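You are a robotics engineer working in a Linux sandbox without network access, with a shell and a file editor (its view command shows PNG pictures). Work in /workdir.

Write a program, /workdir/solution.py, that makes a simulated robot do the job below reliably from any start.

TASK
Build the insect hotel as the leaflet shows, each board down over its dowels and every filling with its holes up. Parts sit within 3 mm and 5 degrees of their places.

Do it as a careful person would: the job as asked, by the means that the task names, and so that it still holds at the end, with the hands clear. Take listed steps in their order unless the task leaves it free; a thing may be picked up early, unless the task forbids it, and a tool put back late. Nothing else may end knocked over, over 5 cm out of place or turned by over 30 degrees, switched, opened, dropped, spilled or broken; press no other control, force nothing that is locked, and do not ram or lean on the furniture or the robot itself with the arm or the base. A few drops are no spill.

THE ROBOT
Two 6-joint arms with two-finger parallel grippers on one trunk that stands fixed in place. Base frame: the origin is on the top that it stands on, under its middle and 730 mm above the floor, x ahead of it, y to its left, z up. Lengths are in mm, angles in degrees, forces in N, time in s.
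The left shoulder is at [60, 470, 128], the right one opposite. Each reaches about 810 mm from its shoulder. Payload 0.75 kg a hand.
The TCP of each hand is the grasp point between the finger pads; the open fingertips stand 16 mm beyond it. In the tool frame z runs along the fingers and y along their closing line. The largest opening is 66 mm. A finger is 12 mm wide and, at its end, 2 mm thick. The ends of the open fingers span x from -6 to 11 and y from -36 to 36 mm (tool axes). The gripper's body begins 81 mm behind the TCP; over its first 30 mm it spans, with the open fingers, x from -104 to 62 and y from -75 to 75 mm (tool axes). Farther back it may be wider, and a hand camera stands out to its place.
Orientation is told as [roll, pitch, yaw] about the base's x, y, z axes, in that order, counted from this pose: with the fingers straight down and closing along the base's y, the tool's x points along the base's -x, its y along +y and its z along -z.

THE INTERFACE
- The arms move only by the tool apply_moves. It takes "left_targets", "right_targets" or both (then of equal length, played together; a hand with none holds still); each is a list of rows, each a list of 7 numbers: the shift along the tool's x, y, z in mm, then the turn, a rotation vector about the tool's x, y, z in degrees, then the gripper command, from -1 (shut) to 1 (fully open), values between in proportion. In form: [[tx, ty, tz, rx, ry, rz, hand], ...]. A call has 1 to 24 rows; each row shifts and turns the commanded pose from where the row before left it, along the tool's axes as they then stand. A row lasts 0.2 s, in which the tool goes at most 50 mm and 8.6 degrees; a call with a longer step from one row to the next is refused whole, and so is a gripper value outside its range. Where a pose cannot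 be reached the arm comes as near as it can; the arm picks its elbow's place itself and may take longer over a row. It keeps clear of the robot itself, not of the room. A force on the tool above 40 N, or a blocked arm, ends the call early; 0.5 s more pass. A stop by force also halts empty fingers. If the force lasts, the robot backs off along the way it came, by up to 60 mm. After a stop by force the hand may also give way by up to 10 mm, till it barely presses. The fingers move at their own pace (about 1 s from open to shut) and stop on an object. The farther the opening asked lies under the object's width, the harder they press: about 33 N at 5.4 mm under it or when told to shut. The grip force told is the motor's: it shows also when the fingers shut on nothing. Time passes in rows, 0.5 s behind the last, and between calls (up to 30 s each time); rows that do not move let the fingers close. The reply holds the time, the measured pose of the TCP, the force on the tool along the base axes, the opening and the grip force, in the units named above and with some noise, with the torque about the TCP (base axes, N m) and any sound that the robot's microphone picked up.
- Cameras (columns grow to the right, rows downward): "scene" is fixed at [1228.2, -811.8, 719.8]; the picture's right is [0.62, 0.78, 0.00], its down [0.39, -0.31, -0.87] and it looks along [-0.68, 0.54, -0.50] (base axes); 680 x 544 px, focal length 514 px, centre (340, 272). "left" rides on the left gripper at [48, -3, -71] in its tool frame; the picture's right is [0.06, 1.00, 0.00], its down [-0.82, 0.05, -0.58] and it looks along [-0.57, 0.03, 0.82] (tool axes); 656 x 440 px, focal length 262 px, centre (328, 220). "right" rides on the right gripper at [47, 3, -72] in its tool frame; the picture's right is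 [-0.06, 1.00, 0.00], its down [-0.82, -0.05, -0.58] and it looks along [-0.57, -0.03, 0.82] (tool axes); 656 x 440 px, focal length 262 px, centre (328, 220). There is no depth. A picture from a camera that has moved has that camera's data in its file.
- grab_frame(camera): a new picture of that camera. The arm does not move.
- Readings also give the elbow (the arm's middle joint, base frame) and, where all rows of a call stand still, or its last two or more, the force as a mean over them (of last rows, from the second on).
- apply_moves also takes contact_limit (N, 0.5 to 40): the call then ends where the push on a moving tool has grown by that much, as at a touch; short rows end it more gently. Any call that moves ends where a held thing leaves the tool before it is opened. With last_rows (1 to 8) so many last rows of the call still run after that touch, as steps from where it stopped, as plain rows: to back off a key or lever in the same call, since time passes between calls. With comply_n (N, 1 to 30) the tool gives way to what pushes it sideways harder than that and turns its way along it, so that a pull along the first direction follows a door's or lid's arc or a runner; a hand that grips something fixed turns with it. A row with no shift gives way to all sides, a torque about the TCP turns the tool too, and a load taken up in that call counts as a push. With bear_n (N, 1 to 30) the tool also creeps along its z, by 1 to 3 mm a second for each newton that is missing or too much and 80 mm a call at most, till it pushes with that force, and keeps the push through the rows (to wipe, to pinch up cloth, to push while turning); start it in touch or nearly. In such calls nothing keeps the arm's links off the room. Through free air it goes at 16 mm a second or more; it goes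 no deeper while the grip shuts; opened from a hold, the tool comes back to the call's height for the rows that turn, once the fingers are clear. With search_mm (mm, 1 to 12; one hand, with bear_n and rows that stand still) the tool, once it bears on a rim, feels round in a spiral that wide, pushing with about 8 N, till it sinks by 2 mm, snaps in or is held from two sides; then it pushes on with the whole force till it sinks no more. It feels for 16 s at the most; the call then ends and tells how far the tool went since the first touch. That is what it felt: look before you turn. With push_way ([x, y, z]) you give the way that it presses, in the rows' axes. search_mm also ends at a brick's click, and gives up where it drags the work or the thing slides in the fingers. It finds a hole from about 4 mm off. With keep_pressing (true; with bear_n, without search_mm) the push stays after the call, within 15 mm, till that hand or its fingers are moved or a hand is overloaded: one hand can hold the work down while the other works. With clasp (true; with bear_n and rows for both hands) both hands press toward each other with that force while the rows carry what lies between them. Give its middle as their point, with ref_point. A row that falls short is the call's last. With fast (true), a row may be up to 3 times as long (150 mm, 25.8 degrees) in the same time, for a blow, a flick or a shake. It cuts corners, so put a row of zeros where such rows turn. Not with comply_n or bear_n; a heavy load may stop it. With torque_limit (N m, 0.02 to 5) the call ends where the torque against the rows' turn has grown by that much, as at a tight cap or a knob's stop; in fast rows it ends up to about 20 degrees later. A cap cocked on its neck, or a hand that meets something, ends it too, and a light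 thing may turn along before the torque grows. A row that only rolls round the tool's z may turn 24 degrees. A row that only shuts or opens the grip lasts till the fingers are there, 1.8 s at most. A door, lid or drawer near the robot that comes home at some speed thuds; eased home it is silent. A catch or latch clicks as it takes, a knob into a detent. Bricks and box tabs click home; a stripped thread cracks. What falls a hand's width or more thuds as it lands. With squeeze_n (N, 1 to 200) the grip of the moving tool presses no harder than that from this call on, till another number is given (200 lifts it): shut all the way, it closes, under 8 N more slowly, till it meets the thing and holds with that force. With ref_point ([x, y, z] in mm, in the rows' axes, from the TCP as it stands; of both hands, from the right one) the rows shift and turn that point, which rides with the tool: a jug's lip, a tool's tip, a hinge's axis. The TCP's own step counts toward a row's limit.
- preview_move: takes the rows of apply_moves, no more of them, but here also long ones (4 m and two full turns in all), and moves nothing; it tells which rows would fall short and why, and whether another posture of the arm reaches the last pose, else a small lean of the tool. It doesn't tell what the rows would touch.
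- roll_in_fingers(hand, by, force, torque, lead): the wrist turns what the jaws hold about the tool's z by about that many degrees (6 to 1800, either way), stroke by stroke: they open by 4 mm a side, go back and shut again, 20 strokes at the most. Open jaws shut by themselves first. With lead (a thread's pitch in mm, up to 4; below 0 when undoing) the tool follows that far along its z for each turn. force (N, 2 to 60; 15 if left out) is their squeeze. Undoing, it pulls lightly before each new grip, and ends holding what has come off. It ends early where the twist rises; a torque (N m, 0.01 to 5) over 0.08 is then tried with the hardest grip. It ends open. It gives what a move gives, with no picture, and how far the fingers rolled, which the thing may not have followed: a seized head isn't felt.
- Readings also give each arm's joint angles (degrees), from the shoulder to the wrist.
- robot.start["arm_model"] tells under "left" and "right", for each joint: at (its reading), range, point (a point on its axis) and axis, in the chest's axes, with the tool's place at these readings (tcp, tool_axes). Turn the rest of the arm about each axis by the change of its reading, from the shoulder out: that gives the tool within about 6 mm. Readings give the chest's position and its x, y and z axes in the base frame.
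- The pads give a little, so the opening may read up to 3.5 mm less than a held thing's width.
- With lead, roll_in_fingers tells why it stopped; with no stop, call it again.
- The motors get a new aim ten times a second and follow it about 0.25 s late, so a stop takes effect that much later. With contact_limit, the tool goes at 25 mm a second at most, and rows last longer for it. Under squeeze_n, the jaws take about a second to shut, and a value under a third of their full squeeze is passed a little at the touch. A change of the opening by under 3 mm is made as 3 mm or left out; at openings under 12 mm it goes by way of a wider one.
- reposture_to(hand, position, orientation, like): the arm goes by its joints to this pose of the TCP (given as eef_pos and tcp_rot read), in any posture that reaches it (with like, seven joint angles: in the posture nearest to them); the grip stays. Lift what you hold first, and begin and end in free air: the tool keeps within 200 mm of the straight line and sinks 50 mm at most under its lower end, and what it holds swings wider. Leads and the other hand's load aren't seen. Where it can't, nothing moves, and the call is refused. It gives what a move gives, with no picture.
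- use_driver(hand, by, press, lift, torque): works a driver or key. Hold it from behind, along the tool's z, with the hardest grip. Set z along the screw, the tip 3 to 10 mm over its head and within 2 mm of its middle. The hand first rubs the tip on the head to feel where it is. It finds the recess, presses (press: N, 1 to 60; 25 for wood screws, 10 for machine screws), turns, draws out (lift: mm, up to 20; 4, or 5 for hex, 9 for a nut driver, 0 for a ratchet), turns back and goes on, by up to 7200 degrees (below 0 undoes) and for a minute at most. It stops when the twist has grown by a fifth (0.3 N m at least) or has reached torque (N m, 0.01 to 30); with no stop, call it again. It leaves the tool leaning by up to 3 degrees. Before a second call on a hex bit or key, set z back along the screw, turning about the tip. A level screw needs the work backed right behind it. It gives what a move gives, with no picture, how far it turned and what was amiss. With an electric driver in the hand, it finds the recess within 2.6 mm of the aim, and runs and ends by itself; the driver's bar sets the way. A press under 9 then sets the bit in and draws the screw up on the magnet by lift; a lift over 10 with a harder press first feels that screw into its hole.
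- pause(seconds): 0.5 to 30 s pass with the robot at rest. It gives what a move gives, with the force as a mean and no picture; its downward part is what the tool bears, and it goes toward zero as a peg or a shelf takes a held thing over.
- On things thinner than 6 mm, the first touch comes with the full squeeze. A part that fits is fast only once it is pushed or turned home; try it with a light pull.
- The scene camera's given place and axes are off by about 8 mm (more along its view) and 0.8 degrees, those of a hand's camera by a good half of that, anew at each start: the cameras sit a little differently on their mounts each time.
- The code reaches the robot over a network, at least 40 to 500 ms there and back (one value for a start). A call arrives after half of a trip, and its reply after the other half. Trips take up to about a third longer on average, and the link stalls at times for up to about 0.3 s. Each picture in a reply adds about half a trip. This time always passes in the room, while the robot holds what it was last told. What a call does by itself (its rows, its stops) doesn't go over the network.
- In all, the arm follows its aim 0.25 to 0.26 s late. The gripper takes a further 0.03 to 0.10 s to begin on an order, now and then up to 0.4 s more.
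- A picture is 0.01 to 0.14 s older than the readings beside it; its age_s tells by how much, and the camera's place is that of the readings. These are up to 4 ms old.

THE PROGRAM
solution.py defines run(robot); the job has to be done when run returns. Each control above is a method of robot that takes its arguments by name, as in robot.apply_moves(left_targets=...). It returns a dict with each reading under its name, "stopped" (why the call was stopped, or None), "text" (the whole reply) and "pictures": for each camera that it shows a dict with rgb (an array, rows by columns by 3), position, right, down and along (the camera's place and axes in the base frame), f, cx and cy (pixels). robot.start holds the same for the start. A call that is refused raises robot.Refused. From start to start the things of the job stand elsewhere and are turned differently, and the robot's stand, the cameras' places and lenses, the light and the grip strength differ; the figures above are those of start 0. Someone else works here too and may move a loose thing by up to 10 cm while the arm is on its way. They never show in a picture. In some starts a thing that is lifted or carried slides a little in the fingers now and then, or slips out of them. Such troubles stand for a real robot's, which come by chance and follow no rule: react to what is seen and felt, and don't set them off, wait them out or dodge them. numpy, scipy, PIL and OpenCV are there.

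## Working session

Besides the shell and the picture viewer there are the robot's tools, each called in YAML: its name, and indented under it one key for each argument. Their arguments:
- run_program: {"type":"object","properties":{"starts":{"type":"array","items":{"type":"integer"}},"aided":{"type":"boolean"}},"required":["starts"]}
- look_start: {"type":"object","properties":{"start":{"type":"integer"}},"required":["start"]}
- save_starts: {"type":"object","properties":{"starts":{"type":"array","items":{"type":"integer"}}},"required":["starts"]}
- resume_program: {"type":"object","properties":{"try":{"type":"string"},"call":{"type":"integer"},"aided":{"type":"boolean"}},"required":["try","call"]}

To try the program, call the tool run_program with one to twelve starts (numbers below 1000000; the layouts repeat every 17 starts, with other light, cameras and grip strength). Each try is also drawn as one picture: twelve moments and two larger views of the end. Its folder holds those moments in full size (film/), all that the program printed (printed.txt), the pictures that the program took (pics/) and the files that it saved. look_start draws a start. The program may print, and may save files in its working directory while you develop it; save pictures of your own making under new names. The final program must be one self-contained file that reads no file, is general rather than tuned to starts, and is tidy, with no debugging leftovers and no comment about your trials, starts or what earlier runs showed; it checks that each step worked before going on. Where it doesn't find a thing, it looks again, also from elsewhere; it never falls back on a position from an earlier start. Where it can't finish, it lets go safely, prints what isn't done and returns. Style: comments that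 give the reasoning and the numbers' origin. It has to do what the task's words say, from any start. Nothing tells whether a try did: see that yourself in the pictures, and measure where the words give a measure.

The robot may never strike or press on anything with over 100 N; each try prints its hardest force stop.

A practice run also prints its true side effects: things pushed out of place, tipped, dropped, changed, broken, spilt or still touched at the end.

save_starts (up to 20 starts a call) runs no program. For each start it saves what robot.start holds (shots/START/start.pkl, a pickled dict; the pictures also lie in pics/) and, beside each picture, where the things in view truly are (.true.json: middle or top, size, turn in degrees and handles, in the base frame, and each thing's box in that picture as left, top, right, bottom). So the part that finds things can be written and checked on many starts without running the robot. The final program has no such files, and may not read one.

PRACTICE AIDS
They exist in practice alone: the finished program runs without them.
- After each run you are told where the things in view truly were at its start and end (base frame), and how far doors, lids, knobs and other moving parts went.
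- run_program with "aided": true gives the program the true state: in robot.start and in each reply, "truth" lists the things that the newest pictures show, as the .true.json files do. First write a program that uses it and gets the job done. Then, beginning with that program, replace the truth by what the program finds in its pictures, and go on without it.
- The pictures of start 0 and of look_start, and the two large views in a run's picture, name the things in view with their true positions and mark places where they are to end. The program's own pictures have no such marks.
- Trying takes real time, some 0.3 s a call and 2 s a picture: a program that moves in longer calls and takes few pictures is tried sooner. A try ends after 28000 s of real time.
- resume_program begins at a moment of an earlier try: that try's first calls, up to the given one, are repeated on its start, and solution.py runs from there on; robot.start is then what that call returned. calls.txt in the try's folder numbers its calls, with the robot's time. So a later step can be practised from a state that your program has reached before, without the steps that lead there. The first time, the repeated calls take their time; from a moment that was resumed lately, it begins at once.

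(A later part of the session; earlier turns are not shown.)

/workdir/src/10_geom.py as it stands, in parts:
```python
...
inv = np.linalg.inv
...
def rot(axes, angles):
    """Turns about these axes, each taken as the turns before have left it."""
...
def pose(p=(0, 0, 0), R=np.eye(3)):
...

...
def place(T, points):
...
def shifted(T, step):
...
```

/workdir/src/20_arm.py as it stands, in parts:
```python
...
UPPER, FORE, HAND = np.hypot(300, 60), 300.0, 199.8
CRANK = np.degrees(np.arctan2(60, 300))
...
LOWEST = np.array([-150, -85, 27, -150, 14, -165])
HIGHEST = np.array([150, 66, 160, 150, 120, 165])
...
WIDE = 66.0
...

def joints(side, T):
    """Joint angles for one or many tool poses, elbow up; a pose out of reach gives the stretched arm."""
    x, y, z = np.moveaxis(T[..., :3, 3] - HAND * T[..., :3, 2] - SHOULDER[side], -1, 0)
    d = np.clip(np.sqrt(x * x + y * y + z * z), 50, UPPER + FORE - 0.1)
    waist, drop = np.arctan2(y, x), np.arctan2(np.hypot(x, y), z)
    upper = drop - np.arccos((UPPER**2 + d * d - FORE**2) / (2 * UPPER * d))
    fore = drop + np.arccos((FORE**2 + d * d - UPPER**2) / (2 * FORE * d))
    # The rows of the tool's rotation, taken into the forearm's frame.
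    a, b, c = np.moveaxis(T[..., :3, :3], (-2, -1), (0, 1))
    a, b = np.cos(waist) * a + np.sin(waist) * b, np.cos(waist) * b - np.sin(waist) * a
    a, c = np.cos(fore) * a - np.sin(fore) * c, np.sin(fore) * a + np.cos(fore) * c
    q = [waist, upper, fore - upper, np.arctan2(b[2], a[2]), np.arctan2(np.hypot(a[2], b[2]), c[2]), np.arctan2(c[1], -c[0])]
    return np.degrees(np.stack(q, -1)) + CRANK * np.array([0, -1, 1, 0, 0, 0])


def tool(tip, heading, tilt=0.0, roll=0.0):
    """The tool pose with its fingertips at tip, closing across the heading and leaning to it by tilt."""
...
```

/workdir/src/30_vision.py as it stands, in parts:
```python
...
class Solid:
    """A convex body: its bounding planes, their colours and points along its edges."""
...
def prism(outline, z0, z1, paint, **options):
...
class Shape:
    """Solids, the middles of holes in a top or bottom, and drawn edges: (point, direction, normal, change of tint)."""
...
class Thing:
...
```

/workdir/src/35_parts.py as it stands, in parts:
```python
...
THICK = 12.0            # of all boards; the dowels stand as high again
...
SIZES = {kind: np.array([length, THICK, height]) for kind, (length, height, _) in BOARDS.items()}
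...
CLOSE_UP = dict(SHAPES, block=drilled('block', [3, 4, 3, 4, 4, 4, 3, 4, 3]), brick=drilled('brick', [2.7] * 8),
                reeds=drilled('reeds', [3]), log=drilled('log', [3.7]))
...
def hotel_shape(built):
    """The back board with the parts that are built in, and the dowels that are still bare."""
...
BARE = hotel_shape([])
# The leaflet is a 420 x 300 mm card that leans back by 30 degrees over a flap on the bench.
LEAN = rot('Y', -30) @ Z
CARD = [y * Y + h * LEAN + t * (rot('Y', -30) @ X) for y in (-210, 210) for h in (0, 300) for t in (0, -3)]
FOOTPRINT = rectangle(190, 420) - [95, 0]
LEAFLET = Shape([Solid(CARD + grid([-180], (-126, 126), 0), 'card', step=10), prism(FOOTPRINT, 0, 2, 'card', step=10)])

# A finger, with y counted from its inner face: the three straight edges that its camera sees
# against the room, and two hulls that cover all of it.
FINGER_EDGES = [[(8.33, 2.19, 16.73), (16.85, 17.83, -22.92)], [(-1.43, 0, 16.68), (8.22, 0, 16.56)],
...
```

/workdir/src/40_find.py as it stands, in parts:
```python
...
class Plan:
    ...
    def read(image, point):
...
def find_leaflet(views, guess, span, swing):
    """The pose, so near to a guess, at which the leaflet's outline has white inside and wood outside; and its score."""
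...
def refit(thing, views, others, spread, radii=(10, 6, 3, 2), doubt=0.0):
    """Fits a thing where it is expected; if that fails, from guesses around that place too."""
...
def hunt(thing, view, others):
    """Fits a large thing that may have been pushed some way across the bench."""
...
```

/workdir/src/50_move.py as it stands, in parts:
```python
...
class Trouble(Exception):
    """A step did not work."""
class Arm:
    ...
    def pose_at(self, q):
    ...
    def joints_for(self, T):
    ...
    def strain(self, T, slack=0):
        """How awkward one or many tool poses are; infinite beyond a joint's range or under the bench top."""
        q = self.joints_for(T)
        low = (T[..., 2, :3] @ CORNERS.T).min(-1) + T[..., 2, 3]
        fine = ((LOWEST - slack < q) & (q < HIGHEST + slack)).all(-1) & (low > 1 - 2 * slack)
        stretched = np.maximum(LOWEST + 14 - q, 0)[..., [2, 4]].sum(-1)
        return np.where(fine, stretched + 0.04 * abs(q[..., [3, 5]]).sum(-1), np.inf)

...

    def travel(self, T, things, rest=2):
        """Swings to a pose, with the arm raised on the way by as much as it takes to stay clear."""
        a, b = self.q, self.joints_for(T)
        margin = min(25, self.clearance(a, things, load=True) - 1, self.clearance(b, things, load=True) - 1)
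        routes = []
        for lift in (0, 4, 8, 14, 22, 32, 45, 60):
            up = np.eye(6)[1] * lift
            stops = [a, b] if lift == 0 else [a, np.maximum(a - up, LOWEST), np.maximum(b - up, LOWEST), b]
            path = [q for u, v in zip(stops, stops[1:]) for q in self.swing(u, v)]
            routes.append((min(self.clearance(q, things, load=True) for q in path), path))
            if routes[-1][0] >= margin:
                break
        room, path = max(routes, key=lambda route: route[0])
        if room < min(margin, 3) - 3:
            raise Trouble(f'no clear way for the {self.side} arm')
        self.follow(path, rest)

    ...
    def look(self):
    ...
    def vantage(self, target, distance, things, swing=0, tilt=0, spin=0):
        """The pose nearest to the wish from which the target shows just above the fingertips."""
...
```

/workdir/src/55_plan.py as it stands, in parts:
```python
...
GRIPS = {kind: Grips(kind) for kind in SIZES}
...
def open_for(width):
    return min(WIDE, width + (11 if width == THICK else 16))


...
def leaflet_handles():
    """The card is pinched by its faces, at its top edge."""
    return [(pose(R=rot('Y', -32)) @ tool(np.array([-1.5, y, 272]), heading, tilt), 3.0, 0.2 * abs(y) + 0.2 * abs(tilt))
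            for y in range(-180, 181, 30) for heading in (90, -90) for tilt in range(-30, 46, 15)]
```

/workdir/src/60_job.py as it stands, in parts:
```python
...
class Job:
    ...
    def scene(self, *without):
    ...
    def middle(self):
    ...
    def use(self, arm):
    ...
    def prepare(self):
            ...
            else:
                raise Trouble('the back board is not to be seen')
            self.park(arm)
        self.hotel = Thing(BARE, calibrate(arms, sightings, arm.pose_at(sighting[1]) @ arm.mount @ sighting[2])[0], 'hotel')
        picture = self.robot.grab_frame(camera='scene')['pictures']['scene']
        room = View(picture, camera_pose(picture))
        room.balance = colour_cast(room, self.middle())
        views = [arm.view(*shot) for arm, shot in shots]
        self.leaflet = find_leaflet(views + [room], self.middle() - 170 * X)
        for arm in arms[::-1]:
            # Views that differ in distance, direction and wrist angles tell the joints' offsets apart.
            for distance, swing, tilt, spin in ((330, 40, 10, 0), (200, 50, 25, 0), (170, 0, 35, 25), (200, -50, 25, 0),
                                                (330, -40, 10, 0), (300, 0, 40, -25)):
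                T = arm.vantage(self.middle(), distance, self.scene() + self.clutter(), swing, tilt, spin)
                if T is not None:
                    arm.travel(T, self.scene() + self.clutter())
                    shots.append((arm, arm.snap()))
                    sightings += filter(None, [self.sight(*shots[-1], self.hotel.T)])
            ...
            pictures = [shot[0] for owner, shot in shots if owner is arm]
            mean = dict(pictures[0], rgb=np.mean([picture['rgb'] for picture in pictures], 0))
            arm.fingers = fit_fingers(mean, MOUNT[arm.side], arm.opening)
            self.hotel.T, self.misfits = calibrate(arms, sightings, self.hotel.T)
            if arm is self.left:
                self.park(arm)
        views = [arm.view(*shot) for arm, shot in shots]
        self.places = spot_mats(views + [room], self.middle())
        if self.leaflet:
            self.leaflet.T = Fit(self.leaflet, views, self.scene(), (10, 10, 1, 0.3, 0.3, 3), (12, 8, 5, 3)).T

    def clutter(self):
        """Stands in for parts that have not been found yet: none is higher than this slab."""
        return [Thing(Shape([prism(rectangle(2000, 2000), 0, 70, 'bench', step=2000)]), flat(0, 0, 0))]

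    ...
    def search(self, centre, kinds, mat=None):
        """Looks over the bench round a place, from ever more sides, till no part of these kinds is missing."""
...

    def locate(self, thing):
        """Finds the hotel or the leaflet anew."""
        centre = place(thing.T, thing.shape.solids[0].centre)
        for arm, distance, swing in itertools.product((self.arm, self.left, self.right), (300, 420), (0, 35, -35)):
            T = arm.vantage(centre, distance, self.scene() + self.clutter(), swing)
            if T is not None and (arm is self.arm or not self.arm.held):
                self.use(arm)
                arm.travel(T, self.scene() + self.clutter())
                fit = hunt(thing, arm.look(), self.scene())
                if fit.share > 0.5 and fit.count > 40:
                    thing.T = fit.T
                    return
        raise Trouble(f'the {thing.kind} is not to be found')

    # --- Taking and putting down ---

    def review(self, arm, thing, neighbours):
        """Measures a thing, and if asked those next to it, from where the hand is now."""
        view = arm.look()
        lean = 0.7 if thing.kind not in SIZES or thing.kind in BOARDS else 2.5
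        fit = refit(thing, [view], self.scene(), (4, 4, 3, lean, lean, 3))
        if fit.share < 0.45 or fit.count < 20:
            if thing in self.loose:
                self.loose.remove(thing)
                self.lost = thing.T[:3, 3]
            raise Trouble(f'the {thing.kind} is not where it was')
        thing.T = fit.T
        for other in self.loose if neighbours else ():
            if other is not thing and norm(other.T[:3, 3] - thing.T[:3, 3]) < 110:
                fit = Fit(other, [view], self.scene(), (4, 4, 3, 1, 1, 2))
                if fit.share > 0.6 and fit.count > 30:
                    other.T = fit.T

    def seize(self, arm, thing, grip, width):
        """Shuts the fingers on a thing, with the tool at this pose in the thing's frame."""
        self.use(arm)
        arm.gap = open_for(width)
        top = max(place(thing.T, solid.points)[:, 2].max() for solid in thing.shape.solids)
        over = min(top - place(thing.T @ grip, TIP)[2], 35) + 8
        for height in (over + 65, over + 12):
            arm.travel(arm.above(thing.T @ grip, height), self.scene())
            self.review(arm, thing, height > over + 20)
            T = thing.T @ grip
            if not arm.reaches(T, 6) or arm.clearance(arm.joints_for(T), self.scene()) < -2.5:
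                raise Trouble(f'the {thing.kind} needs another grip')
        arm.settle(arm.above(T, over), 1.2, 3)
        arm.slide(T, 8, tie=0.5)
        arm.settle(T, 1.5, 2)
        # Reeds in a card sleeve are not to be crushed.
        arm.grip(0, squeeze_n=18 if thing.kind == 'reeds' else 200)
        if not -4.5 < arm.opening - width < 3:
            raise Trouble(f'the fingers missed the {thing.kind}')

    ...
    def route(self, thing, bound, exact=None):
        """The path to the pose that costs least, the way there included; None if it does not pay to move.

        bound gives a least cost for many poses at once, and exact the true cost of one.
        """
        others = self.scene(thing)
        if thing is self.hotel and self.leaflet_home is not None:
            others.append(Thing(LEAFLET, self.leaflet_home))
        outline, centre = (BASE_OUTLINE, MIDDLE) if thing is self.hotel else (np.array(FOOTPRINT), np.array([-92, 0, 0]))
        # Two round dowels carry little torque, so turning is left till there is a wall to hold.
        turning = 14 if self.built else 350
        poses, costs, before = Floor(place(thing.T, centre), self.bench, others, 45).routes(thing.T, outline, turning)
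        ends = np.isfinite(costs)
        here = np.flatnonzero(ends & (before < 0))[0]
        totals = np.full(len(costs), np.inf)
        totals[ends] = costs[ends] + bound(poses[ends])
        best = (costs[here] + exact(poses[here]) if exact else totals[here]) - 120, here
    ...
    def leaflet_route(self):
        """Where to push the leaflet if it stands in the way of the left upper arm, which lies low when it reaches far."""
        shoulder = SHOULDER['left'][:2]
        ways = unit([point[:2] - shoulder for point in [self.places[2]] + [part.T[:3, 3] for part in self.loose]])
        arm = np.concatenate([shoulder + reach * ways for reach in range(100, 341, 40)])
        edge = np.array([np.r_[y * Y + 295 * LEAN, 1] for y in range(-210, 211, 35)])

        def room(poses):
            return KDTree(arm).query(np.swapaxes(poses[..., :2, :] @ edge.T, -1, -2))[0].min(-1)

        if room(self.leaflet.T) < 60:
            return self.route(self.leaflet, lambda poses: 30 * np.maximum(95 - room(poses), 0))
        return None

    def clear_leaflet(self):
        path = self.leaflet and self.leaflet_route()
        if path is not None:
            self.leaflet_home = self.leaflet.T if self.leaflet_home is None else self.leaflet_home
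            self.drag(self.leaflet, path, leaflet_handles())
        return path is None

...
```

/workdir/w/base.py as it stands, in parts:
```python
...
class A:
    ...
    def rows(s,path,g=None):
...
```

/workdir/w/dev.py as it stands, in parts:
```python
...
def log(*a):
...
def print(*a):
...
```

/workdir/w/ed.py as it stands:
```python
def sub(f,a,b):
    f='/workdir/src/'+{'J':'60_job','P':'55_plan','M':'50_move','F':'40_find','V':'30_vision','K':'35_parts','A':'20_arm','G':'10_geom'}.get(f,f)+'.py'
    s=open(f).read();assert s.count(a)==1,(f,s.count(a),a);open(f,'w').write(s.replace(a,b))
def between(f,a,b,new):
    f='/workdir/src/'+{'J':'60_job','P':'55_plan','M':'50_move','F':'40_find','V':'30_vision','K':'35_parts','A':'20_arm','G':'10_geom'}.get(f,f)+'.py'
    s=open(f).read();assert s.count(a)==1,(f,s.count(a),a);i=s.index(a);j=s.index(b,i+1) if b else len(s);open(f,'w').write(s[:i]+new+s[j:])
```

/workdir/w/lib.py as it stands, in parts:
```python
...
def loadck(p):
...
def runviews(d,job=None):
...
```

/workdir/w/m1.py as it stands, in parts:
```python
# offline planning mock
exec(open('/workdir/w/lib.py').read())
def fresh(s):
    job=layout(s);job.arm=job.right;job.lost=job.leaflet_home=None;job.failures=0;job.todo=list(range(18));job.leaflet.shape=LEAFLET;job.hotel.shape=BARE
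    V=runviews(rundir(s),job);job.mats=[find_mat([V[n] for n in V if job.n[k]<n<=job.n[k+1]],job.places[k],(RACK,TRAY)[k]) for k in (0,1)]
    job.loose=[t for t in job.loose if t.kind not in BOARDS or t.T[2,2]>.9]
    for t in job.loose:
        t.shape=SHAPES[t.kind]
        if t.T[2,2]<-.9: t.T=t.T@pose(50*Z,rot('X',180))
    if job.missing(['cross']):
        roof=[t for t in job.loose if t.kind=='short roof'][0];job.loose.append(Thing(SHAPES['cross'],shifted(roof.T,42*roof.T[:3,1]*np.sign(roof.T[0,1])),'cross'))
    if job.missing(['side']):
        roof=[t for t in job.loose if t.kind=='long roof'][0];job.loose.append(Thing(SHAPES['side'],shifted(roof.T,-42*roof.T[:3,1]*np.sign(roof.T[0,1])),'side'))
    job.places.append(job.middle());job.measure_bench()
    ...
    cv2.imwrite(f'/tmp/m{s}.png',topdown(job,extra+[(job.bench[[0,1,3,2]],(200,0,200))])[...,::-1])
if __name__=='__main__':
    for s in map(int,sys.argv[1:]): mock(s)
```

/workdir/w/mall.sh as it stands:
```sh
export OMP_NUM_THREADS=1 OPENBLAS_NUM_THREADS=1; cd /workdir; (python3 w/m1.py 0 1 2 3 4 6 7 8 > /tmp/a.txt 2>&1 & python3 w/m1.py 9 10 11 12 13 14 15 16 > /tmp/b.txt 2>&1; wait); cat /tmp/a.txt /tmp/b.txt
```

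```bash
cd /workdir; python3 - <<'E'
exec(open('w/ed.py').read())
between('K',"LEAFLET = Shape(","\n# A finger, with y","""GUSSETS = [p + y * Y for p in (-3 * X, -180 * X, 234 * LEAN) for y in (-127, 127)]
LEAFLET = Shape([Solid(CARD, 'card', step=10), Solid(GUSSETS, 'card', step=50), prism(FOOTPRINT, 0, 2, 'card', step=50)])
""")
sub('K',"over a flap on the bench.","on two gussets, over a flap on the bench.")
sub('P',"    return min(WIDE, width + (11 if width == THICK else 16))","""    \"\"\"The boards stand close together; the leaflet's thin card is known least well.\"\"\"
    return min(WIDE, width + (11 if width == THICK else 16 if width > THICK else 40))""")
sub('P',"rot('Y', -32)) @ tool(np.array([-1.5, y, 272])","rot('Y', -30)) @ tool(np.array([-1.5, y, 277])")
sub('J',"y * Y + 295 * LEAN","y * Y + 300 * LEAN")
sub('J',"np.array([-92, 0, 0])","np.array([-95, 0, 0])")
sub('J',"""        self.leaflet = find_leaflet(views + [room], self.middle() - 170 * X)
""","""        T, score = find_leaflet(views + [room], pose(self.middle() - 170 * X), 300, 90)
        self.leaflet = Thing(LEAFLET, T, 'leaflet')
""")
between('J',"        if self.leaflet:\n            self.leaflet.T = Fit","\n    def clutter","""        self.leaflet.T = find_leaflet(views, T, *((60, 6) if score > 12 else (300, 90)))[0]
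""")
between('J',"    def locate(self, thing):","    # --- Taking and putting",'''    def locate(self, thing):
        """Finds the hotel or the leaflet anew."""
        centre = place(thing.T, thing.shape.solids[0].centre)
        for arm, distance, swing in itertools.product((self.arm, self.left, self.right), (300, 420), (0, 35, -35)):
            T = arm.vantage(centre, distance + 100 * (thing is self.leaflet), self.scene() + self.clutter(), swing)
            if T is None or self.arm.held:
                continue
            self.use(arm)
            arm.gap = WIDE
            arm.travel(T, self.scene() + self.clutter())
            if thing is self.leaflet:
                T, score = find_leaflet([arm.look()], thing.T, 130, 21)
                found = score > 12
            else:
                fit = hunt(thing, arm.look(), self.scene())
                T, found = fit.T, fit.share > 0.5 and fit.count > 40
            if found:
                thing.T = T
                return
        raise Trouble(f'the {thing.kind} is not to be found')

''')
sub('J',"""        view = arm.look()
        lean = 0.7""","""        view = arm.look()
        if thing is self.leaflet:
            thing.T = find_leaflet([view], thing.T, 100, 6)[0]
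            return
        lean = 0.7""")
sub('J',"        path = self.leaflet and self.leaflet_route()","        path = self.leaflet_route()")
sub('J',"        if not -4.5 < arm.opening - width < 3:","        if not max(width - 4.5, 1.5) < arm.opening < width + 3:")
sub('A',"def joints(side, T):",'''def outreach(q):
    """How far the wrist is from the waist's axis; near that axis the waist would have to spin round."""
    return UPPER * np.sin(np.radians(q[..., 1] + CRANK)) + FORE * np.sin(np.radians(q[..., 1] + q[..., 2]))


def joints(side, T):''')
sub('M',"& (low > 1 - 2 * slack)","& (low > 1 - 2 * slack) & (outreach(q) > 110 - 4 * slack)")
sub('M',"""            up = np.eye(6)[1] * lift
            stops = [a, b] if lift == 0 else [a, np.maximum(a - up, LOWEST), np.maximum(b - up, LOWEST), b]
""","""            stops = [a, b] if lift == 0 else [a, self.raised(a, lift), self.raised(b, lift), b]
""")
sub('M',"    def travel(self, T, things, rest=2):",'''    def raised(self, q, angle):
        """The whole arm turned up about its shoulder, but with the wrist kept away from the waist's axis."""
        up = q - angle * np.eye(6)[1]
        out = max(min(outreach(q), 150) - outreach(up), 0) * rot('Z', q[0] + self.offsets[0]) @ X
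        return np.clip(np.r_[self.joints_for(shifted(self.pose_at(up), out))[:3], q[3:]], LOWEST - 8, HIGHEST + 8)

    def travel(self, T, things, rest=2):''')
E
sed -i 's/job.leaflet.shape=LEAFLET;/job.leaflet.shape=LEAFLET;job.leaflet.T=flat(*job.leaflet.T[:2,3],bearing(job.leaflet.T[:,0]));/' w/m1.py; bash w/mall.sh; sed -n '/STEP advance 4/,/STEP advance 5/p' runs/026_start0/log.txt | grep -v settle | cut -c1-170
```

```text
0 10 <Hl 9/9 t20 w32> si45 <Hr 10/25 t30 w12> <Hl 16/16 t30 w56> si20 cr21 cr21/10 di20 di26 <Hl 14/14 t35 w12> ce20 lo6 sh21 <Hl 5/5 t40 w12> bl24 bl20 br20 br20~ br30~ br20 re21 re20 re20 re20 lo19
1 7 <Hr 7/7 t15 w32> si20 si20 cr20 cr20/5 di20 di20 ce20 lo21 sh21 <Hr 8/8 t0 w12> bl24 bl20 br34 br34 re24 re21 re43 re20~ re20 lo33
2 6 si20 <Hl 12/12 t5 w12> si21 cr20 cr20 di21 di20 ce20 lo20 sh5 <Ll 31/31 t41 w3> bl21 bl38/15 br21 br36 re20 re30 re35 re44/5 lo25 <Ll 31/31 t41 w3>
3 7 <Hr 6/6 t5 w32> si20 si20 cr35 cr10/5 di20 di21 ce20 lo20 sh20 <Hr 6/6 t0 w12> bl44 bl20 br40 br40 re30 re30 re41 re41~ re20 lo29
4 7 si20 <Hl 11/13 t5 w12> <Hl 4/4 t20 w12> si20 cr21 cr21 di21 di21 ce21 lo21 sh5 <Ll 23/23 t52 w3> bl25 bl44 br21 br45/5 re20 re20 re20 re46 lo41 <Ll 24/24 t52 w3>
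6 6 si25 <Hr 9/14 t15 w12> <Hr 6/6 t45 w12> si35 cr20 cr25/15 di20 di30/5 ce20 lo20 <Hr 12/12 t35 w12> sh21/10 <Ll 3/3 t30 w3> <Hr 8/8 t20 w12> bl40 bl47/-15~ bl20 br25 br20 re40 re42 re49~ re35 (none) lo21 <Ll 3/3 t30 w3>
7 6 <Hr 7/7 t10 w32> si21 si20 cr20 cr20 di21 di21 ce20 lo6 sh26 <Ll 35/35 t41 w3> bl36 bl37 br26 br20 re40 re35 re30 re29 lo35 <Ll 35/35 t41 w3>
8 6 si20 <Hr 9/9 t45 w12> si26 cr21 cr20 di21 di21 ce21 lo21 sh20 <Ll 27/27 t41 w3> bl41 bl20 br31 br41~ br25 re25 re19 re19 re41~ re20 lo20 <Ll 26/26 t41 w3>
9 10 <Hl 7/7 t45 w32> si20 si35 cr45 cr15/21 di31 di31/5 ce21 lo16 sh20/10 <Ll 4/4 t52 w3> <Hr 7/7 t15 w12> bl30 bl40 br29 br17 re20 re20 re19 re10~ re40~ re20 lo24 <Ll 4/4 t52 w3>
10 8 <Hr 9/9 t35 w32> si6 <Hr 3/10 t5 w12> <Hl 8/8 t40 w28> si35 cr21 cr15/21~ cr20/-5 di20 di26/5 <Hr 10/13 t35 w12> ce21 lo20 <Hr 3/3 t45 w12> sh30/10 <Hr 8/8 t40 w12> bl45 bl25 br45 br56 re34 re30 re24 re43 lo39
11 7 <Hr 7/7 t10 w32> si20 si46 cr19 cr20 di21 di20 ce21 lo6 sh20 <Ll 29/29 t41 w3> <Hr 11/11 t15 w12> bl21 bl31 br26 br41 re25 re26 re20 re50/-10~ re20 lo20 <Ll 29/29 t41 w3>
12 7 si20 <Hr 5/14 t45 w12> <Hr 10/10 t30 w32> si35 cr20 cr20/15 di20 di35 ce25 lo20 <Hr 13/13 t45 w12> sh25/5 <Ll 3/3 t30 w3> <Hr 9/9 t20 w12> bl39 bl20 br35 br45/5 re25 re23 re46 re43 lo29 <Ll 3/3 t30 w3>
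13 7 <Hr 8/8 t15 w32> si20 si20 cr21 cr20 di21 di20 ce20 lo5 sh20 <Ll 31/31 t41 w3> bl36 bl30 br20 br45 re35 re34 re45 re41~ re25 lo20 <Ll 32/32 t41 w3>
14 8 <Hr 17/17 t50 w46> si20 si31 cr20 cr10/10 di20 di25 ce26 lo21 <Hr 11/11 t45 w12> sh30 <Hl 7/7 t30 w12> bl29 bl20 br39 br15/5 re31 re20 re24 re20 lo19
15 7 <Hr 15/15 t30 w56> si19 si20 cr20 cr15/5 di20 di20 ce25 lo20 <Hr 12/12 t35 w12> sh20 <Hr 7/7 t30 w12> bl25 bl19 br34/5 br50~ br20 re18 re21 re19 re47/-21 lo19
16 7 <Hr 3/3 t5 w32> si20 si30 cr35 cr20 di25 di21 ce20 lo15 sh20 <Hr 5/5 t10 w12> bl45 bl31/-5 br39 br33 re30 re29 re46/-21 re23/-15~ re20 lo25
[294 513s] STEP advance 4
[294 513s] TAKE divider [ 493.9 -175.     7.7] [ 0. -0.  1.] grip 84 [ 0.  0. 40.] way [ 0.   0.4 -0.9] skew 0 fam 12
[295 518s] r travel 17 [ 495. -179.  150.] err [ 1.3 -0.6 -3.   0.9  0.7 -0.1] dq [-55  39  16 124 -15 -68] F [8.7 4.6 0.6] op 22.8 
[296 518s] fit 0296_3 divider [-0.5  0.8  2.1 -0.1  0.1  0.1] 47 0.91
[297 520s] r travel 2 [ 493. -179.  100.] err [-0.  -0.5 -1.6 -0.4 -0.1  0.3] dq [  9  10   5 -39  -7 -14] F [1.2 0.5 3.1] op 22.8 
[298 520s] fit 0298_4 divider [ 0.9 -0.4 -1.2 -0.4 -0.   0.1] 82 0.93
[301 526s] r slide 4 [ 493. -178.   66.] err [-0.1  0.1  0.7  0.1 -0.   0.2] dq [ -4  -5  -1  16   7 -30] F [1.4 0.5 1.9] op 22.8 
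[302 528s] r grip 0 10.9
[303 530s] r rise 7 [ 492. -178.  157.] err [-0.9 -0.4  1.6 -0.3  0.  -0.1] dq [ 13 -18 -10 -37  33  43] F [-0.2 -0.7 -4.2] op 10.9 
[304 535s] r travel 19 [384. -40. 155.] err [ 1.7  1.7  0.  -0.2 -0.8  0.1] dq [ 21  31 -33 -82 -20  23] F [-3.4 -5.3 -0.6] op 10.9 
[305 535s] fit 0305_5 divider [-1.   0.4 -0.7  0.4  1.   0.2] 40 0.88
[305 535s] fit 0305_6 hotel [ 0.1  0.3 -0.1  0.2  0.1 -0. ] 359 0.79
[305 535s] AIM foot [-2.   2.2 85.3] up [-0.   0.4] yaw 0.4 max 85.5
[306 537s] r slide 3 [381. -44. 126.] err [-0.8 -1.6 -3.3 -0.5  0.  -0.1] dq [  9   8  48 -31  -2  23] F [0.4 0.4 1.9] op 10.9 
[307 537s] fit 0307_7 divider [-0.1 -0.1  0.3 -0.  -0.1 -0.1] 46 0.85
[307 537s] fit 0307_8 hotel [-0.  -0.4 -0.  -0.1  0.   0.1] 293 0.8
[307 537s] AIM foot [ 2.  -0.6 56.9] up [-0.6 -0. ] yaw -0.2 max 57.0
[314 549s] r sink 16.0 True [ -0.1  -0.2 -15.1  -0.1  -0.   -0.2] F [1.  0.7 3.4]
[315 549s] fit 0315_9 divider [-0.8 -0.1  0.6 -0.1  0.2 -0.1] 39 0.72
[315 549s] fit 0315_0 hotel [-0.3  0.2 -0.   0.   0.1  0.1] 282 0.67
[315 549s] AIM foot [-0.2 -0.8 44.2] up [-0.2  0.2] yaw -0.4 max 44.3
[316 551s] r slide 3 [383. -43.  85.] err [-0.3 -0.8  0.3  0.2  0.   0.1] dq [ -6 -27  42   8 -30  -5] F [0.7 1.8 3.2] op 10.9 
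[317 551s] fit 0317_1 divider [-0.1 -0.   0.   0.2  0.2 -0.3] 26 0.92
[317 551s] fit 0317_2 hotel [ 0.2 -0.2 -0.2 -0.  -0.1 -0.1] 281 0.53
[317 551s] AIM foot [ 0.4  0.3 17.4] up [0.4 0.2] yaw -0.1 max 17.5
[320 558s] r sink 12.0 True [  0.2  -0.3 -12.8  -0.3   0.3  -0.2] F [-2.3 -1.4  2.7]
[321 558s] fit 0321_3 divider [-0.4  0.1 -0.2 -0.1 -0.7  0.1] 13 0.92
[321 558s] fit 0321_4 hotel [0.2 0.5 0.2 0.1 0.2 0.4] 266 0.41
[321 558s] >> TROUBLE 4 the hotel is not where it was
[322 562s] r rise 8 [383. -42. 192.] err [ 0.4 -0.4  2.3 -0.1  0.3 -0. ] dq [-15  17 -79  29  79 -38] F [ 1.4  0.  -3.7] op 10.9 
[323 567s] r travel 18 [ 603. -469.  115.] err [ -1.3   1.  -11.8   1.7   0.9  -0. ] dq [ -53   83   76  208  -64 -101] F [-2.9  1.2  0.5] op 10.9 
[324 567s] fit 0324_5 divider [ 1.4 -0.1 -1.1 -0.1  0.8  0. ] 57 0.96
[325 569s] r slide 4 [ 602. -468.   72.] err [-0.2  1.4  2.2 -0.2 -0.3 -0.1] dq [ 29 -33  18 -51 -13  67] F [ 1.2 -0.9  2.1] op 10.9 
[331 578s] r sink 26 False [  1.5   1.  -11.   -0.1  -0.4   0.2] F [-1.9 -0.2 10. ]
[333 580s] r grip 20.9 20.8
[334 582s] r rise 5 [ 604. -469.  131.] err [0.1 0.2 2.9 0.  0.2 0.7] dq [ -9   0 -61  37  78 -96] F [ 0.   0.9 -4.2] op 20.8 
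[335 585s] r travel 13 [373. -79. 205.] err [ 3.9  3.2 -6.  -1.4 -0.4 -0.7] dq [  32  204 -227 -115  109   85] F [-6.2 -8.8 -4.7] op 66.0 
[336 585s] TAKE divider [ 605.  -470.    -1.1] [0. 0. 1.] grip 81 [ 0.  0. 40.] way [ 0.3  0.  -1. ] skew 0 fam 9
[337 593s] r travel 13 [ 606. -470.  138.] err [ 2.1 -0.4 -6.3  1.8  0.1  0.2] dq [ -77   71    4  214  -60 -121] F [10.1  0.2  1.4] op 23.4 
[338 593s] fit 0338_6 divider [ 0.6 -0.9 -0.6 -1.4  0.2 -0.4] 92 0.54
[339 595s] r travel 2 [ 605. -469.   90.] err [-0.1  0.6 -0.  -0.4  0.3 -0.2] dq [ 24  16 -30 -52  43  55] F [1.5 0.  3.4] op 23.4 
[340 595s] fit 0340_7 divider [-1.5  2.1 -0.7  2.   0.3 -0.6] 76 0.47
[342 599s] r slide 3 [ 603. -467.   55.] err [-0.3  2.1  0.5  0.3  0.2  0.3] dq [  9  -1 -11  44  28 -38] F [1.2 0.  2.9] op 23.4 
[345 604s] r grip 0 10.9
[346 607s] r rise 7 [ 605. -469.  145.] err [ 0.6  1.7  0.9  0.1  0.4 -0.3] dq [ 18  40 -88   1  84  50] F [-0.1 -0.5 -3.4] op 10.9 
[347 611s] r travel 18 [384. -46. 145.] err [-1.3 -4.2 -9.  -2.  -1.2 -0. ] dq [  69   -7  202 -233  -74  103] F [-2.4 -3.9  0.5] op 10.9 
[348 611s] fit 0348_8 divider [ 0.5  0.3  2.6  0.5 -0.3  0.1] 43 0.86
[348 611s] fit 0348_9 hotel [ 0.8  0.3 -0.1  0.4 -0.   0. ] 326 0.86
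[348 611s] AIM foot [ 5.1 -0.1 79.8] up [-1.7 -0.7] yaw 0.1 max 80.3
[349 613s] r slide 2 [384. -42. 121.] err [-0.3  0.5 -4.3  0.2  0.4 -0.1] dq [-13  23  39  50 -59  -2] F [0.9 1.8 2.4] op 10.9 
[350 613s] fit 0350_0 divider [-1.2 -0.1 -0.3 -0.1  1.1 -0.2] 53 0.75
[350 613s] fit 0350_1 hotel [-0.4 -0.8 -0.7 -0.2 -0.1 -0. ] 320 0.72
[350 613s] AIM foot [-0.3 -1.3 55.2] up [0.3 1.3] yaw -0.3 max 55.8
[355 622s] r sink 16.0 False [ 1.1  0.8 -4.5  0.4 -0.4 -0.2] F [-1.1  2.8 10.7]
[356 623s] r slide 1 [383. -42. 130.] err [-1.2  0.1  4.5  0.2  0.3  0. ] dq [ -1 -24 -53  41  77 -24] F [ 0.9 -0.5 -3.4] op 10.9 
[357 623s] fit 0357_2 divider [ 1.8  0.   0.9 -0.2 -0.8  0.2] 47 0.68
[357 623s] fit 0357_3 hotel [-0.1  0.3  0.3 -0.   0.  -0. ] 312 0.8
[357 623s] AIM foot [-0.9  0.3 65. ] up [-0.  -0.5] yaw 0.2 max 65.2
[363 634s] r sink 16.0 False [ 2.1  0.3 -5.3  0.2 -0.7 -0.3] F [ 0.9  2.1 11.7]
[364 636s] r slide 1 [383. -41. 128.] err [-0.8  1.1  3.6  0.   0.3  0.2] dq [  3   9 -91  36  93 -39] F [-1.2  0.  -3.7] op 10.9 
[365 636s] fit 0365_4 divider [ 2.3 -0.2  0.  -0.2 -4.2 -0.2] 53 0.81
[365 636s] fit 0365_5 hotel [0.1 0.3 0.3 0.1 0.1 0. ] 317 0.77
[365 636s] AIM foot [-1.4  1.7 63.7] up [-0.2 -3.8] yaw -0.0 max 65.5
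[370 644s] r sink 16.0 False [ 1.7  0.3 -4.6  0.4 -0.5 -0.2] F [ 0.5  1.3 11.6]
[371 646s] r slide 1 [383. -42. 127.] err [-2.2  0.4  2.3  0.   0.4  0.2] dq [ 10 -16 -22  35  52 -19] F [-4.8 -7.5 -1.7] op 10.9 
[372 646s] fit 0372_6 divider [-0.9 -0.1  1.1 -0.1  0.8 -0.3] 58 0.67
[372 646s] fit 0372_7 hotel [ 0.2 -0.3 -0.1 -0.1 -0.  -0. ] 382 0.76
[372 646s] AIM foot [-0.8 -3.  63.4] up [-0.   1.1] yaw -0.1 max 63.9
[378 657s] r sink 16.0 False [ 0.8  0.5 -5.6  0.1 -0.4 -0.3] F [-0.2  1.8 12.1]
[379 658s] r slide 1 [384. -42. 124.] err [-1.1  0.3  0.4 -0.1  0.5  0.1] dq [ -2  13 -36  41  51 -28] F [-5.7 -7.6 -1.6] op 10.9 
[380 658s] fit 0380_8 divider [ 4.5 -0.2  0.  -0.3 -6.4 -0.2] 61 0.85
[380 658s] fit 0380_9 hotel [-0.2 -0.  -0.1  0.   0.  -0. ] 374 0.75
[380 658s] AIM foot [-0.2  3.4 60.5] up [-0.3 -5.9] yaw 0.0 max 63.2
[385 666s] r sink 16.0 True [ -0.8   0.3 -11.8   0.3  -0.   -0.3] F [-2.2  1.3 11.1]
[386 666s] fit 0386_0 divider [-0.9  0.1 -1.5  0.1 -2.  -0.3] 52 0.37
[386 666s] >> TROUBLE 4 the divider does not show in the fingers as it should
[387 669s] r rise 6 [387. -42. 190.] err [ 0.7 -0.7  0.3  0.1  0.1  0.4] dq [-18  -5   3  20   0 -52] F [ -8.  -10.   -4.7] op 10.9 
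[388 673s] r travel 16 [ 480. -468.  118.] err [-1.7  1.5 -4.5  1.6  0.3 -0. ] dq [ -57   17   66  179  -45 -111] F [-0.5 -0.2  3.3] op 10.9 
[389 673s] fit 0389_1 divider [  9.   -0.5   2.5  -0.6 -14.7  -0.1] 63 0.94
[390 676s] r slide 6 [ 486. -470.   64.] err [ 0.6 -0.3  2.4 -0.5  0.  -0.1] dq [ 18  -7 -38 -50  44  46] F [-7.6  0.3 -1.1] op 10.9 
[394 682s] r sink 26 False [-0.3  0.4 -6.6 -0.1 -0.1 -0.1] F [ 1.5 -0.6  7.9]
[396 684s] r grip 20.9 20.8
[397 686s] r rise 5 [ 485. -469.  126.] err [-0.   0.8  4.6  0.1 -0.3  0. ] dq [  4 -39 -31  14  43   1] F [ 0.5 -0.2 -4.4] op 20.8 
[398 690s] r travel 12 [369. -84. 204.] err [-0.5 -1.2 -7.4 -1.5 -0.5 -0. ] dq [  49   11  126 -135  -55   33] F [-5.6 -8.8 -3.8] op 66.0 
[399 690s] TAKE divider [ 480.  -470.     0.3] [0. 0. 1.] grip 84 [ 0.  0. 40.] way [ 0.3  0.  -0.9] skew 0 fam 12
[400 697s] r travel 12 [ 477. -468.  142.] err [-0.5  2.1 -3.2  1.7  0.2  0.2] dq [ -61   22   34  240  -32 -170] F [ 6.6  0.6 -0.4] op 23.4 
[401 697s] fit 0401_2 divider [ 0.3  0.  -1.2 -0.  -0.2 -0.2] 54 0.72
[402 699s] r travel 2 [ 478. -472.   88.] err [-0.  -1.7 -3.4 -0.2  0.5 -0.2] dq [-15  55 -14 -27  14  14] F [ 1.4 -0.6  3.6] op 23.4 
[403 699s] fit 0403_3 divider [-4.9  2.7 -3.2  2.5  0.2 -0.2] 76 0.49
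[406 705s] r slide 3 [ 473. -471.   53.] err [-0.4 -1.7  0.6 -0.2 -0.3 -0.2] dq [-14 -23  26 -33 -32  30] F [ 1.6 -0.6  2.7] op 23.4 
[408 708s] r grip 0 10.9
[409 710s] r rise 7 [ 473. -470.  146.] err [-0.5 -1.1  4.7 -0.1 -0.3  0.1] dq [-17 -52 -25   2  50 -23] F [-0.3  0.  -3.6] op 10.9 
[410 714s] r travel 13 [385. -42. 142.] err [  1.8   0.5 -11.6  -2.   -0.3  -0.3] dq [  38  177  -69 -142   70   65] F [-4.6 -7.1 -2.1] op 10.9 
[411 714s] fit 0411_4 divider [ 4.7  0.5  3.6  0.7  0.3 -0.1] 37 0.76
[411 714s] fit 0411_5 hotel [ 0.8  0.1 -0.2 -0.1 -0.2 -0. ] 361 0.83
[411 714s] AIM foot [ 0.9  6.6 78.5] up [-1.1  0.3] yaw -0.3 max 78.7
[412 716s] r slide 2 [379. -44. 124.] err [ 0.9 -0.4  0.1  0.3 -0.1 -0. ] dq [-13 -18  32   4 -48   2] F [4.7 8.6 0.1] op 10.9 
[413 716s] fit 0413_6 divider [ 0.  -0.  -0.1 -0.  -0.4  0. ] 41 0.9
[413 716s] fit 0413_7 hotel [-0.5  0.1 -0.3  0.2  0.2  0.1] 301 0.73
[413 716s] AIM foot [ 0.3  1.7 60.4] up [ 0.1 -0.3] yaw -0.1 max 60.5
[419 726s] r sink 16.0 True [ -0.6   0.4 -16.4   0.1   0.1  -0.1] F [1.1 1.2 2.7]
[420 726s] fit 0420_8 divider [-0.9 -0.1  0.6 -0.   0.5  0.1] 34 0.76
[420 726s] fit 0420_9 hotel [-0.2 -0.3  0.2 -0.1  0.1  0.1] 262 0.58
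[420 726s] AIM foot [-0.6 -0.9 41.2] up [-0.2  0.6] yaw -0.0 max 41.5
[421 730s] r slide 3 [379. -43.  79.] err [-0.1 -0.2 -1.  -0.2 -0.  -0.1] dq [  8  17  -9 -21  18  21] F [ 0.1 -0.3  2.2] op 10.9 
[422 730s] fit 0422_0 divider [ 0.1 -0.   0.1  0.1 -0.2 -0.2] 24 0.92
[422 730s] fit 0422_1 hotel [ 0.2  0.  -0.3  0.1 -0.1 -0.1] 301 0.5
[422 730s] AIM foot [-0.   0.2 16.3] up [-0.1 -0. ] yaw -0.2 max 16.4
[428 743s] r sink 12.0 True [ -0.7   0.  -11.5   0.1  -0.1  -0.2] F [0.5 0.8 3. ]
[429 743s] fit 0429_2 divider [-0.3  0.1 -0.1 -0.1 -0.9  0.1] 10 0.9
[429 743s] fit 0429_3 hotel [-0.   1.   0.1 -0.  -0.2 -0.1] 305 0.46
[429 743s] AIM foot [-0.4 -1.4  3.8] up [ 0.1 -0.8] yaw 0.1 max 4.2
[430 746s] r insert 1 [380. -42.  63.] err [-1.1  0.2  2.1  0.1  0.3 -0.1] dq [  0 -18 -19  45  42 -20] F [-6.3 -9.   1.4] op 10.9 
[432 748s] r grip 20.9 20.8
[433 750s] r rise 4 [379. -43. 122.] err [-0.2 -0.2  2.5 -0.1  0.3 -0.1] dq [ -5  -1 -54  26  73 -21] F [-0.6  0.5 -3.1] op 20.8 
[434 754s] r travel 16 [399. -81. 140.] err [ 2.3  1.1  3.   0.7 -0.2  0.3] dq [-27   4 -51  51   1 -69] F [ 1.8  3.5 -1.8] op 66.0 
[435 754s] fit 0435_4 hotel [-0.6 -0.2 -0.1 -0.3 -0.1  0.2] 516 0.79
[436 760s] r travel 18 [344. -38. 132.] err [-0.5 -1.  -4.7 -1.  -0.  -0.3] dq [ 19  57  -3 -49  46  46] F [-3.9 -8.4 -2.2] op 66.0 
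[437 760s] fit 0437_5 hotel [ 0.6  0.5 -0.1  0.1 -0.1 -0.2] 607 0.76
[437 760s] fit 0437_6 divider [-0.2  0.4  0.2  0.6  0.2  0.1] 103 0.79
[437 760s] >> RESULT divider [-0.2  0.4  0.2  0.6  0.2  0.1] 0.2601130504643834
[437 760s] CHECKPOINT 437
[437 760s] STEP advance 5
```

```bash
cd /workdir; python3 w/show.py 2 1 runs/026_start0/ov/{0321_4,0321_3,0357_2,0372_6,0386_0,0340_7}.jpg
```

```text
(no output)
```

View /workdir/w/v.png

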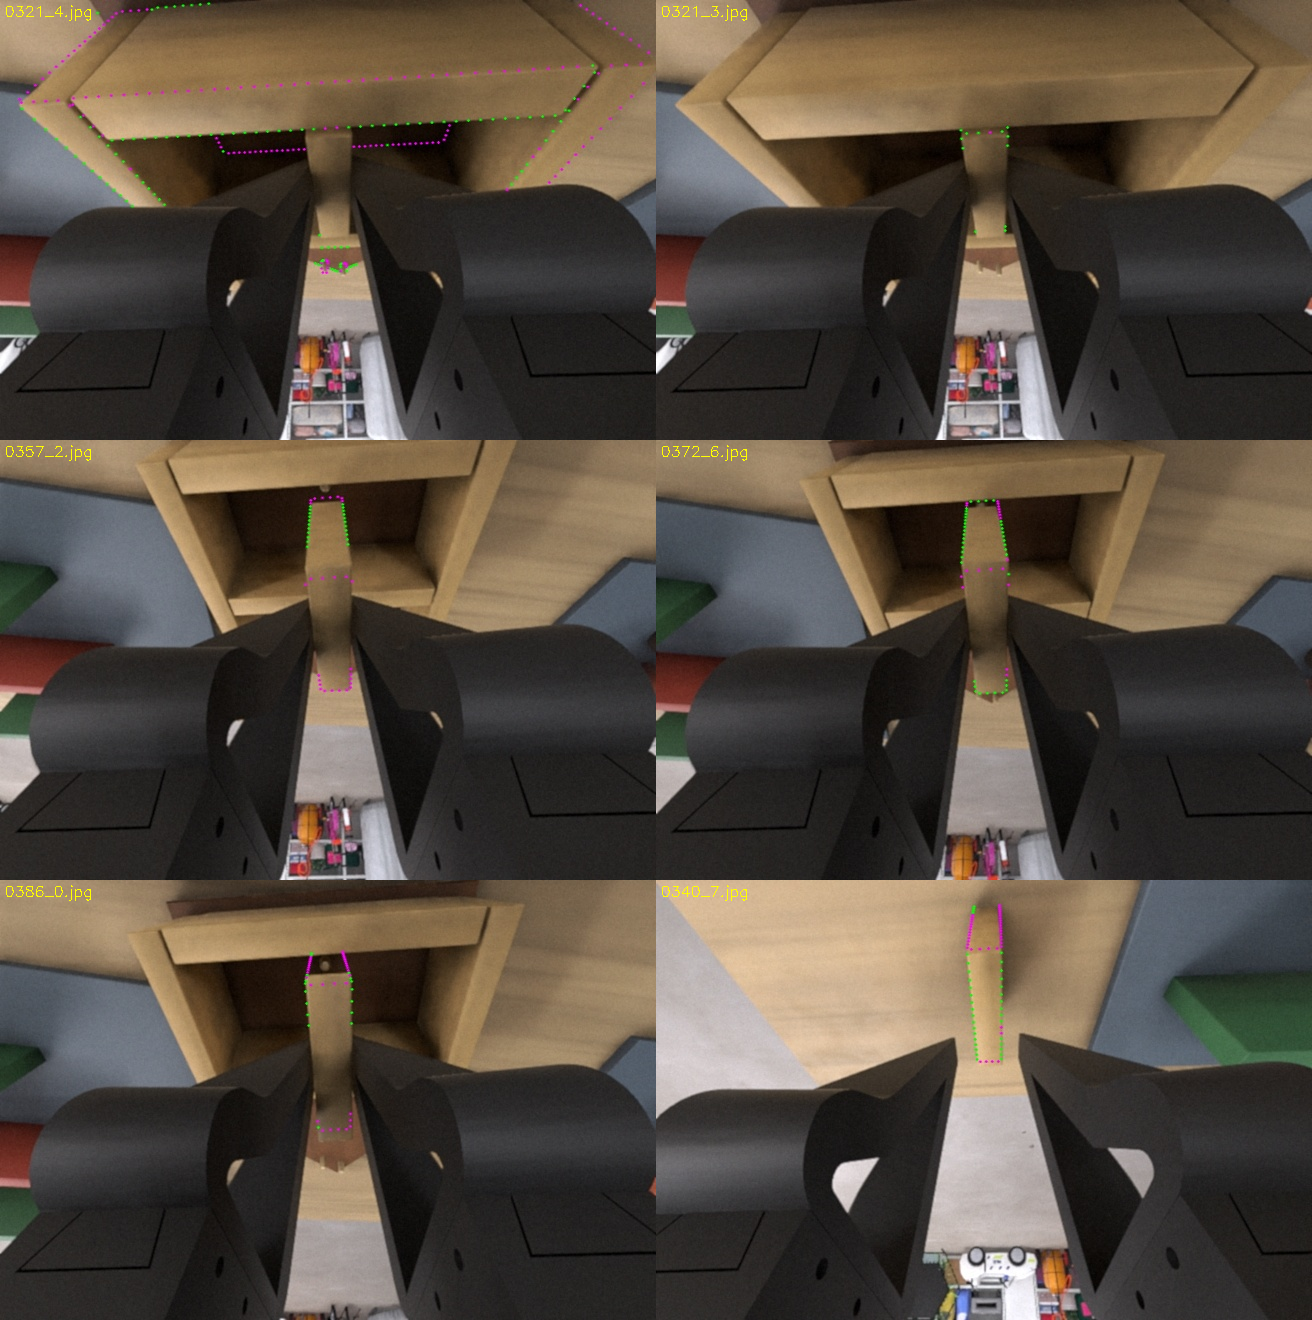

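```bash
cd /workdir
cat > w/b0.py <<'E'
# collects held-part sequences from runs -> /tmp/held.pk  (run, n, kind, held prior in tool, hotel T, ck, contact-before flag)
exec(open('/workdir/w/lib.py').read())
import re
def collect(d,first=None):
    cks=sorted(glob.glob(d+'/ck*.pk'));ck=first;V=runviews(d);seqs=[];cur=None;L=open(d+'/log.txt').read().split('\n')
    for i,l in enumerate(L):
        if 'CHECKPOINT' in l: ck=f"{d}/ck{int(l.split()[-1]):04d}.pk";job=None
        if m:=re.search(r'TAKE ([a-z ]+) \[.*grip (\d+)',l): cur=dict(d=d,ck=ck,kind=m[1],g=int(m[2]),ns=[],ok=True);seqs.append(cur)
        if cur and cur['ok'] and 'AIM' in l:
            cur['ns'].append(int(l[1:l.index(' ')]))
        if cur and ('False' in l or 'TROUBLE' in l or 'lean_in' in l): cur['ok']=False
    out=[]
    for s in seqs:
        if len(s['ns'])<2: continue
        job=loadck(s['ck']);kind=s['kind'];job.hotel.shape=hotel_shape(job.built);job.leaflet.shape=LEAFLET
        scene=[t for t in job.scene() if t.kind not in SIZES]
        H=inv(GRIPS[kind].T[s['g']]);rows=[]
        for n in s['ns']:
            v=V[n];part=Thing(CLOSE_UP[kind],v.tool@H,kind);normal=abs(H[1,:3])
            job.hotel.T=refit(job.hotel,[v],scene+[part],(2,2,1.5,.4,.4,.7)).T
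            f=refit(part,[v],scene,(1 if not rows else .4)*np.r_[3-2*normal,1+3*normal],(14,8,4,2.5),.4);H=inv(v.tool)@f.T
            rows.append((n,H,job.hotel.T.copy(),f.count))
        out.append(dict(s,rows=rows));print(d,kind,s['ns'],flush=True)
    return out
if __name__=='__main__':
    out=[]
    for d in sys.argv[2:]: out+=collect(d)
    pickle.dump(out,open(sys.argv[1],'wb'))
E
export OMP_NUM_THREADS=1 OPENBLAS_NUM_THREADS=1; python3 w/b0.py /tmp/h0.pk runs/026_start0 > /tmp/a.txt 2>&1 & python3 w/b0.py /tmp/h2.pk runs/026_start2 > /tmp/b.txt 2>&1; wait; cat /tmp/a.txt /tmp/b.txt | cut -c1-100
```

```text
runs/026_start0 side [90, 92]
runs/026_start0 side [183, 185, 192]
runs/026_start0 cross [211, 213, 221, 223]
runs/026_start0 cross [267, 269, 277, 279, 286]
runs/026_start0 divider [305, 307, 315, 317]
runs/026_start0 divider [348, 350]
runs/026_start0 divider [411, 413, 420, 422, 429]
runs/026_start0 divider [449, 451, 459, 461, 468]
runs/026_start0 ceiling [487, 489, 497, 499]
runs/026_start0 long roof [550, 552]
runs/026_start0 short roof [604, 606, 616, 618, 625]
runs/026_start0 block [646, 648]
runs/026_start0 block [672, 674]
runs/026_start0 brick [696, 698]
runs/026_start0 brick [743, 745]
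runs/026_start0 reeds [777, 779]
runs/026_start0 reeds [803, 805]
runs/026_start0 reeds [828, 830]
runs/026_start0 reeds [853, 855]
runs/026_start0 log [879, 881]
runs/026_start2 side [59, 61, 68]
runs/026_start2 side [110, 112, 119]
runs/026_start2 cross [151, 153, 161, 163, 170]
runs/026_start2 cross [196, 198, 206, 208, 215]
runs/026_start2 divider [234, 236, 244, 246]
runs/026_start2 divider [279, 281, 287, 289, 296]
runs/026_start2 ceiling [314, 316, 323, 325]
runs/026_start2 long roof [358, 360, 368, 370, 377]
runs/026_start2 short roof [395, 397, 407, 409]
runs/026_start2 block [483, 485]
runs/026_start2 block [513, 515]
runs/026_start2 brick [539, 541]
runs/026_start2 brick [568, 570]
runs/026_start2 reeds [641, 643]
runs/026_start2 reeds [667, 669]
runs/026_start2 reeds [704, 706]
runs/026_start2 reeds [740, 742]
runs/026_start2 log [767, 769, 779]
```

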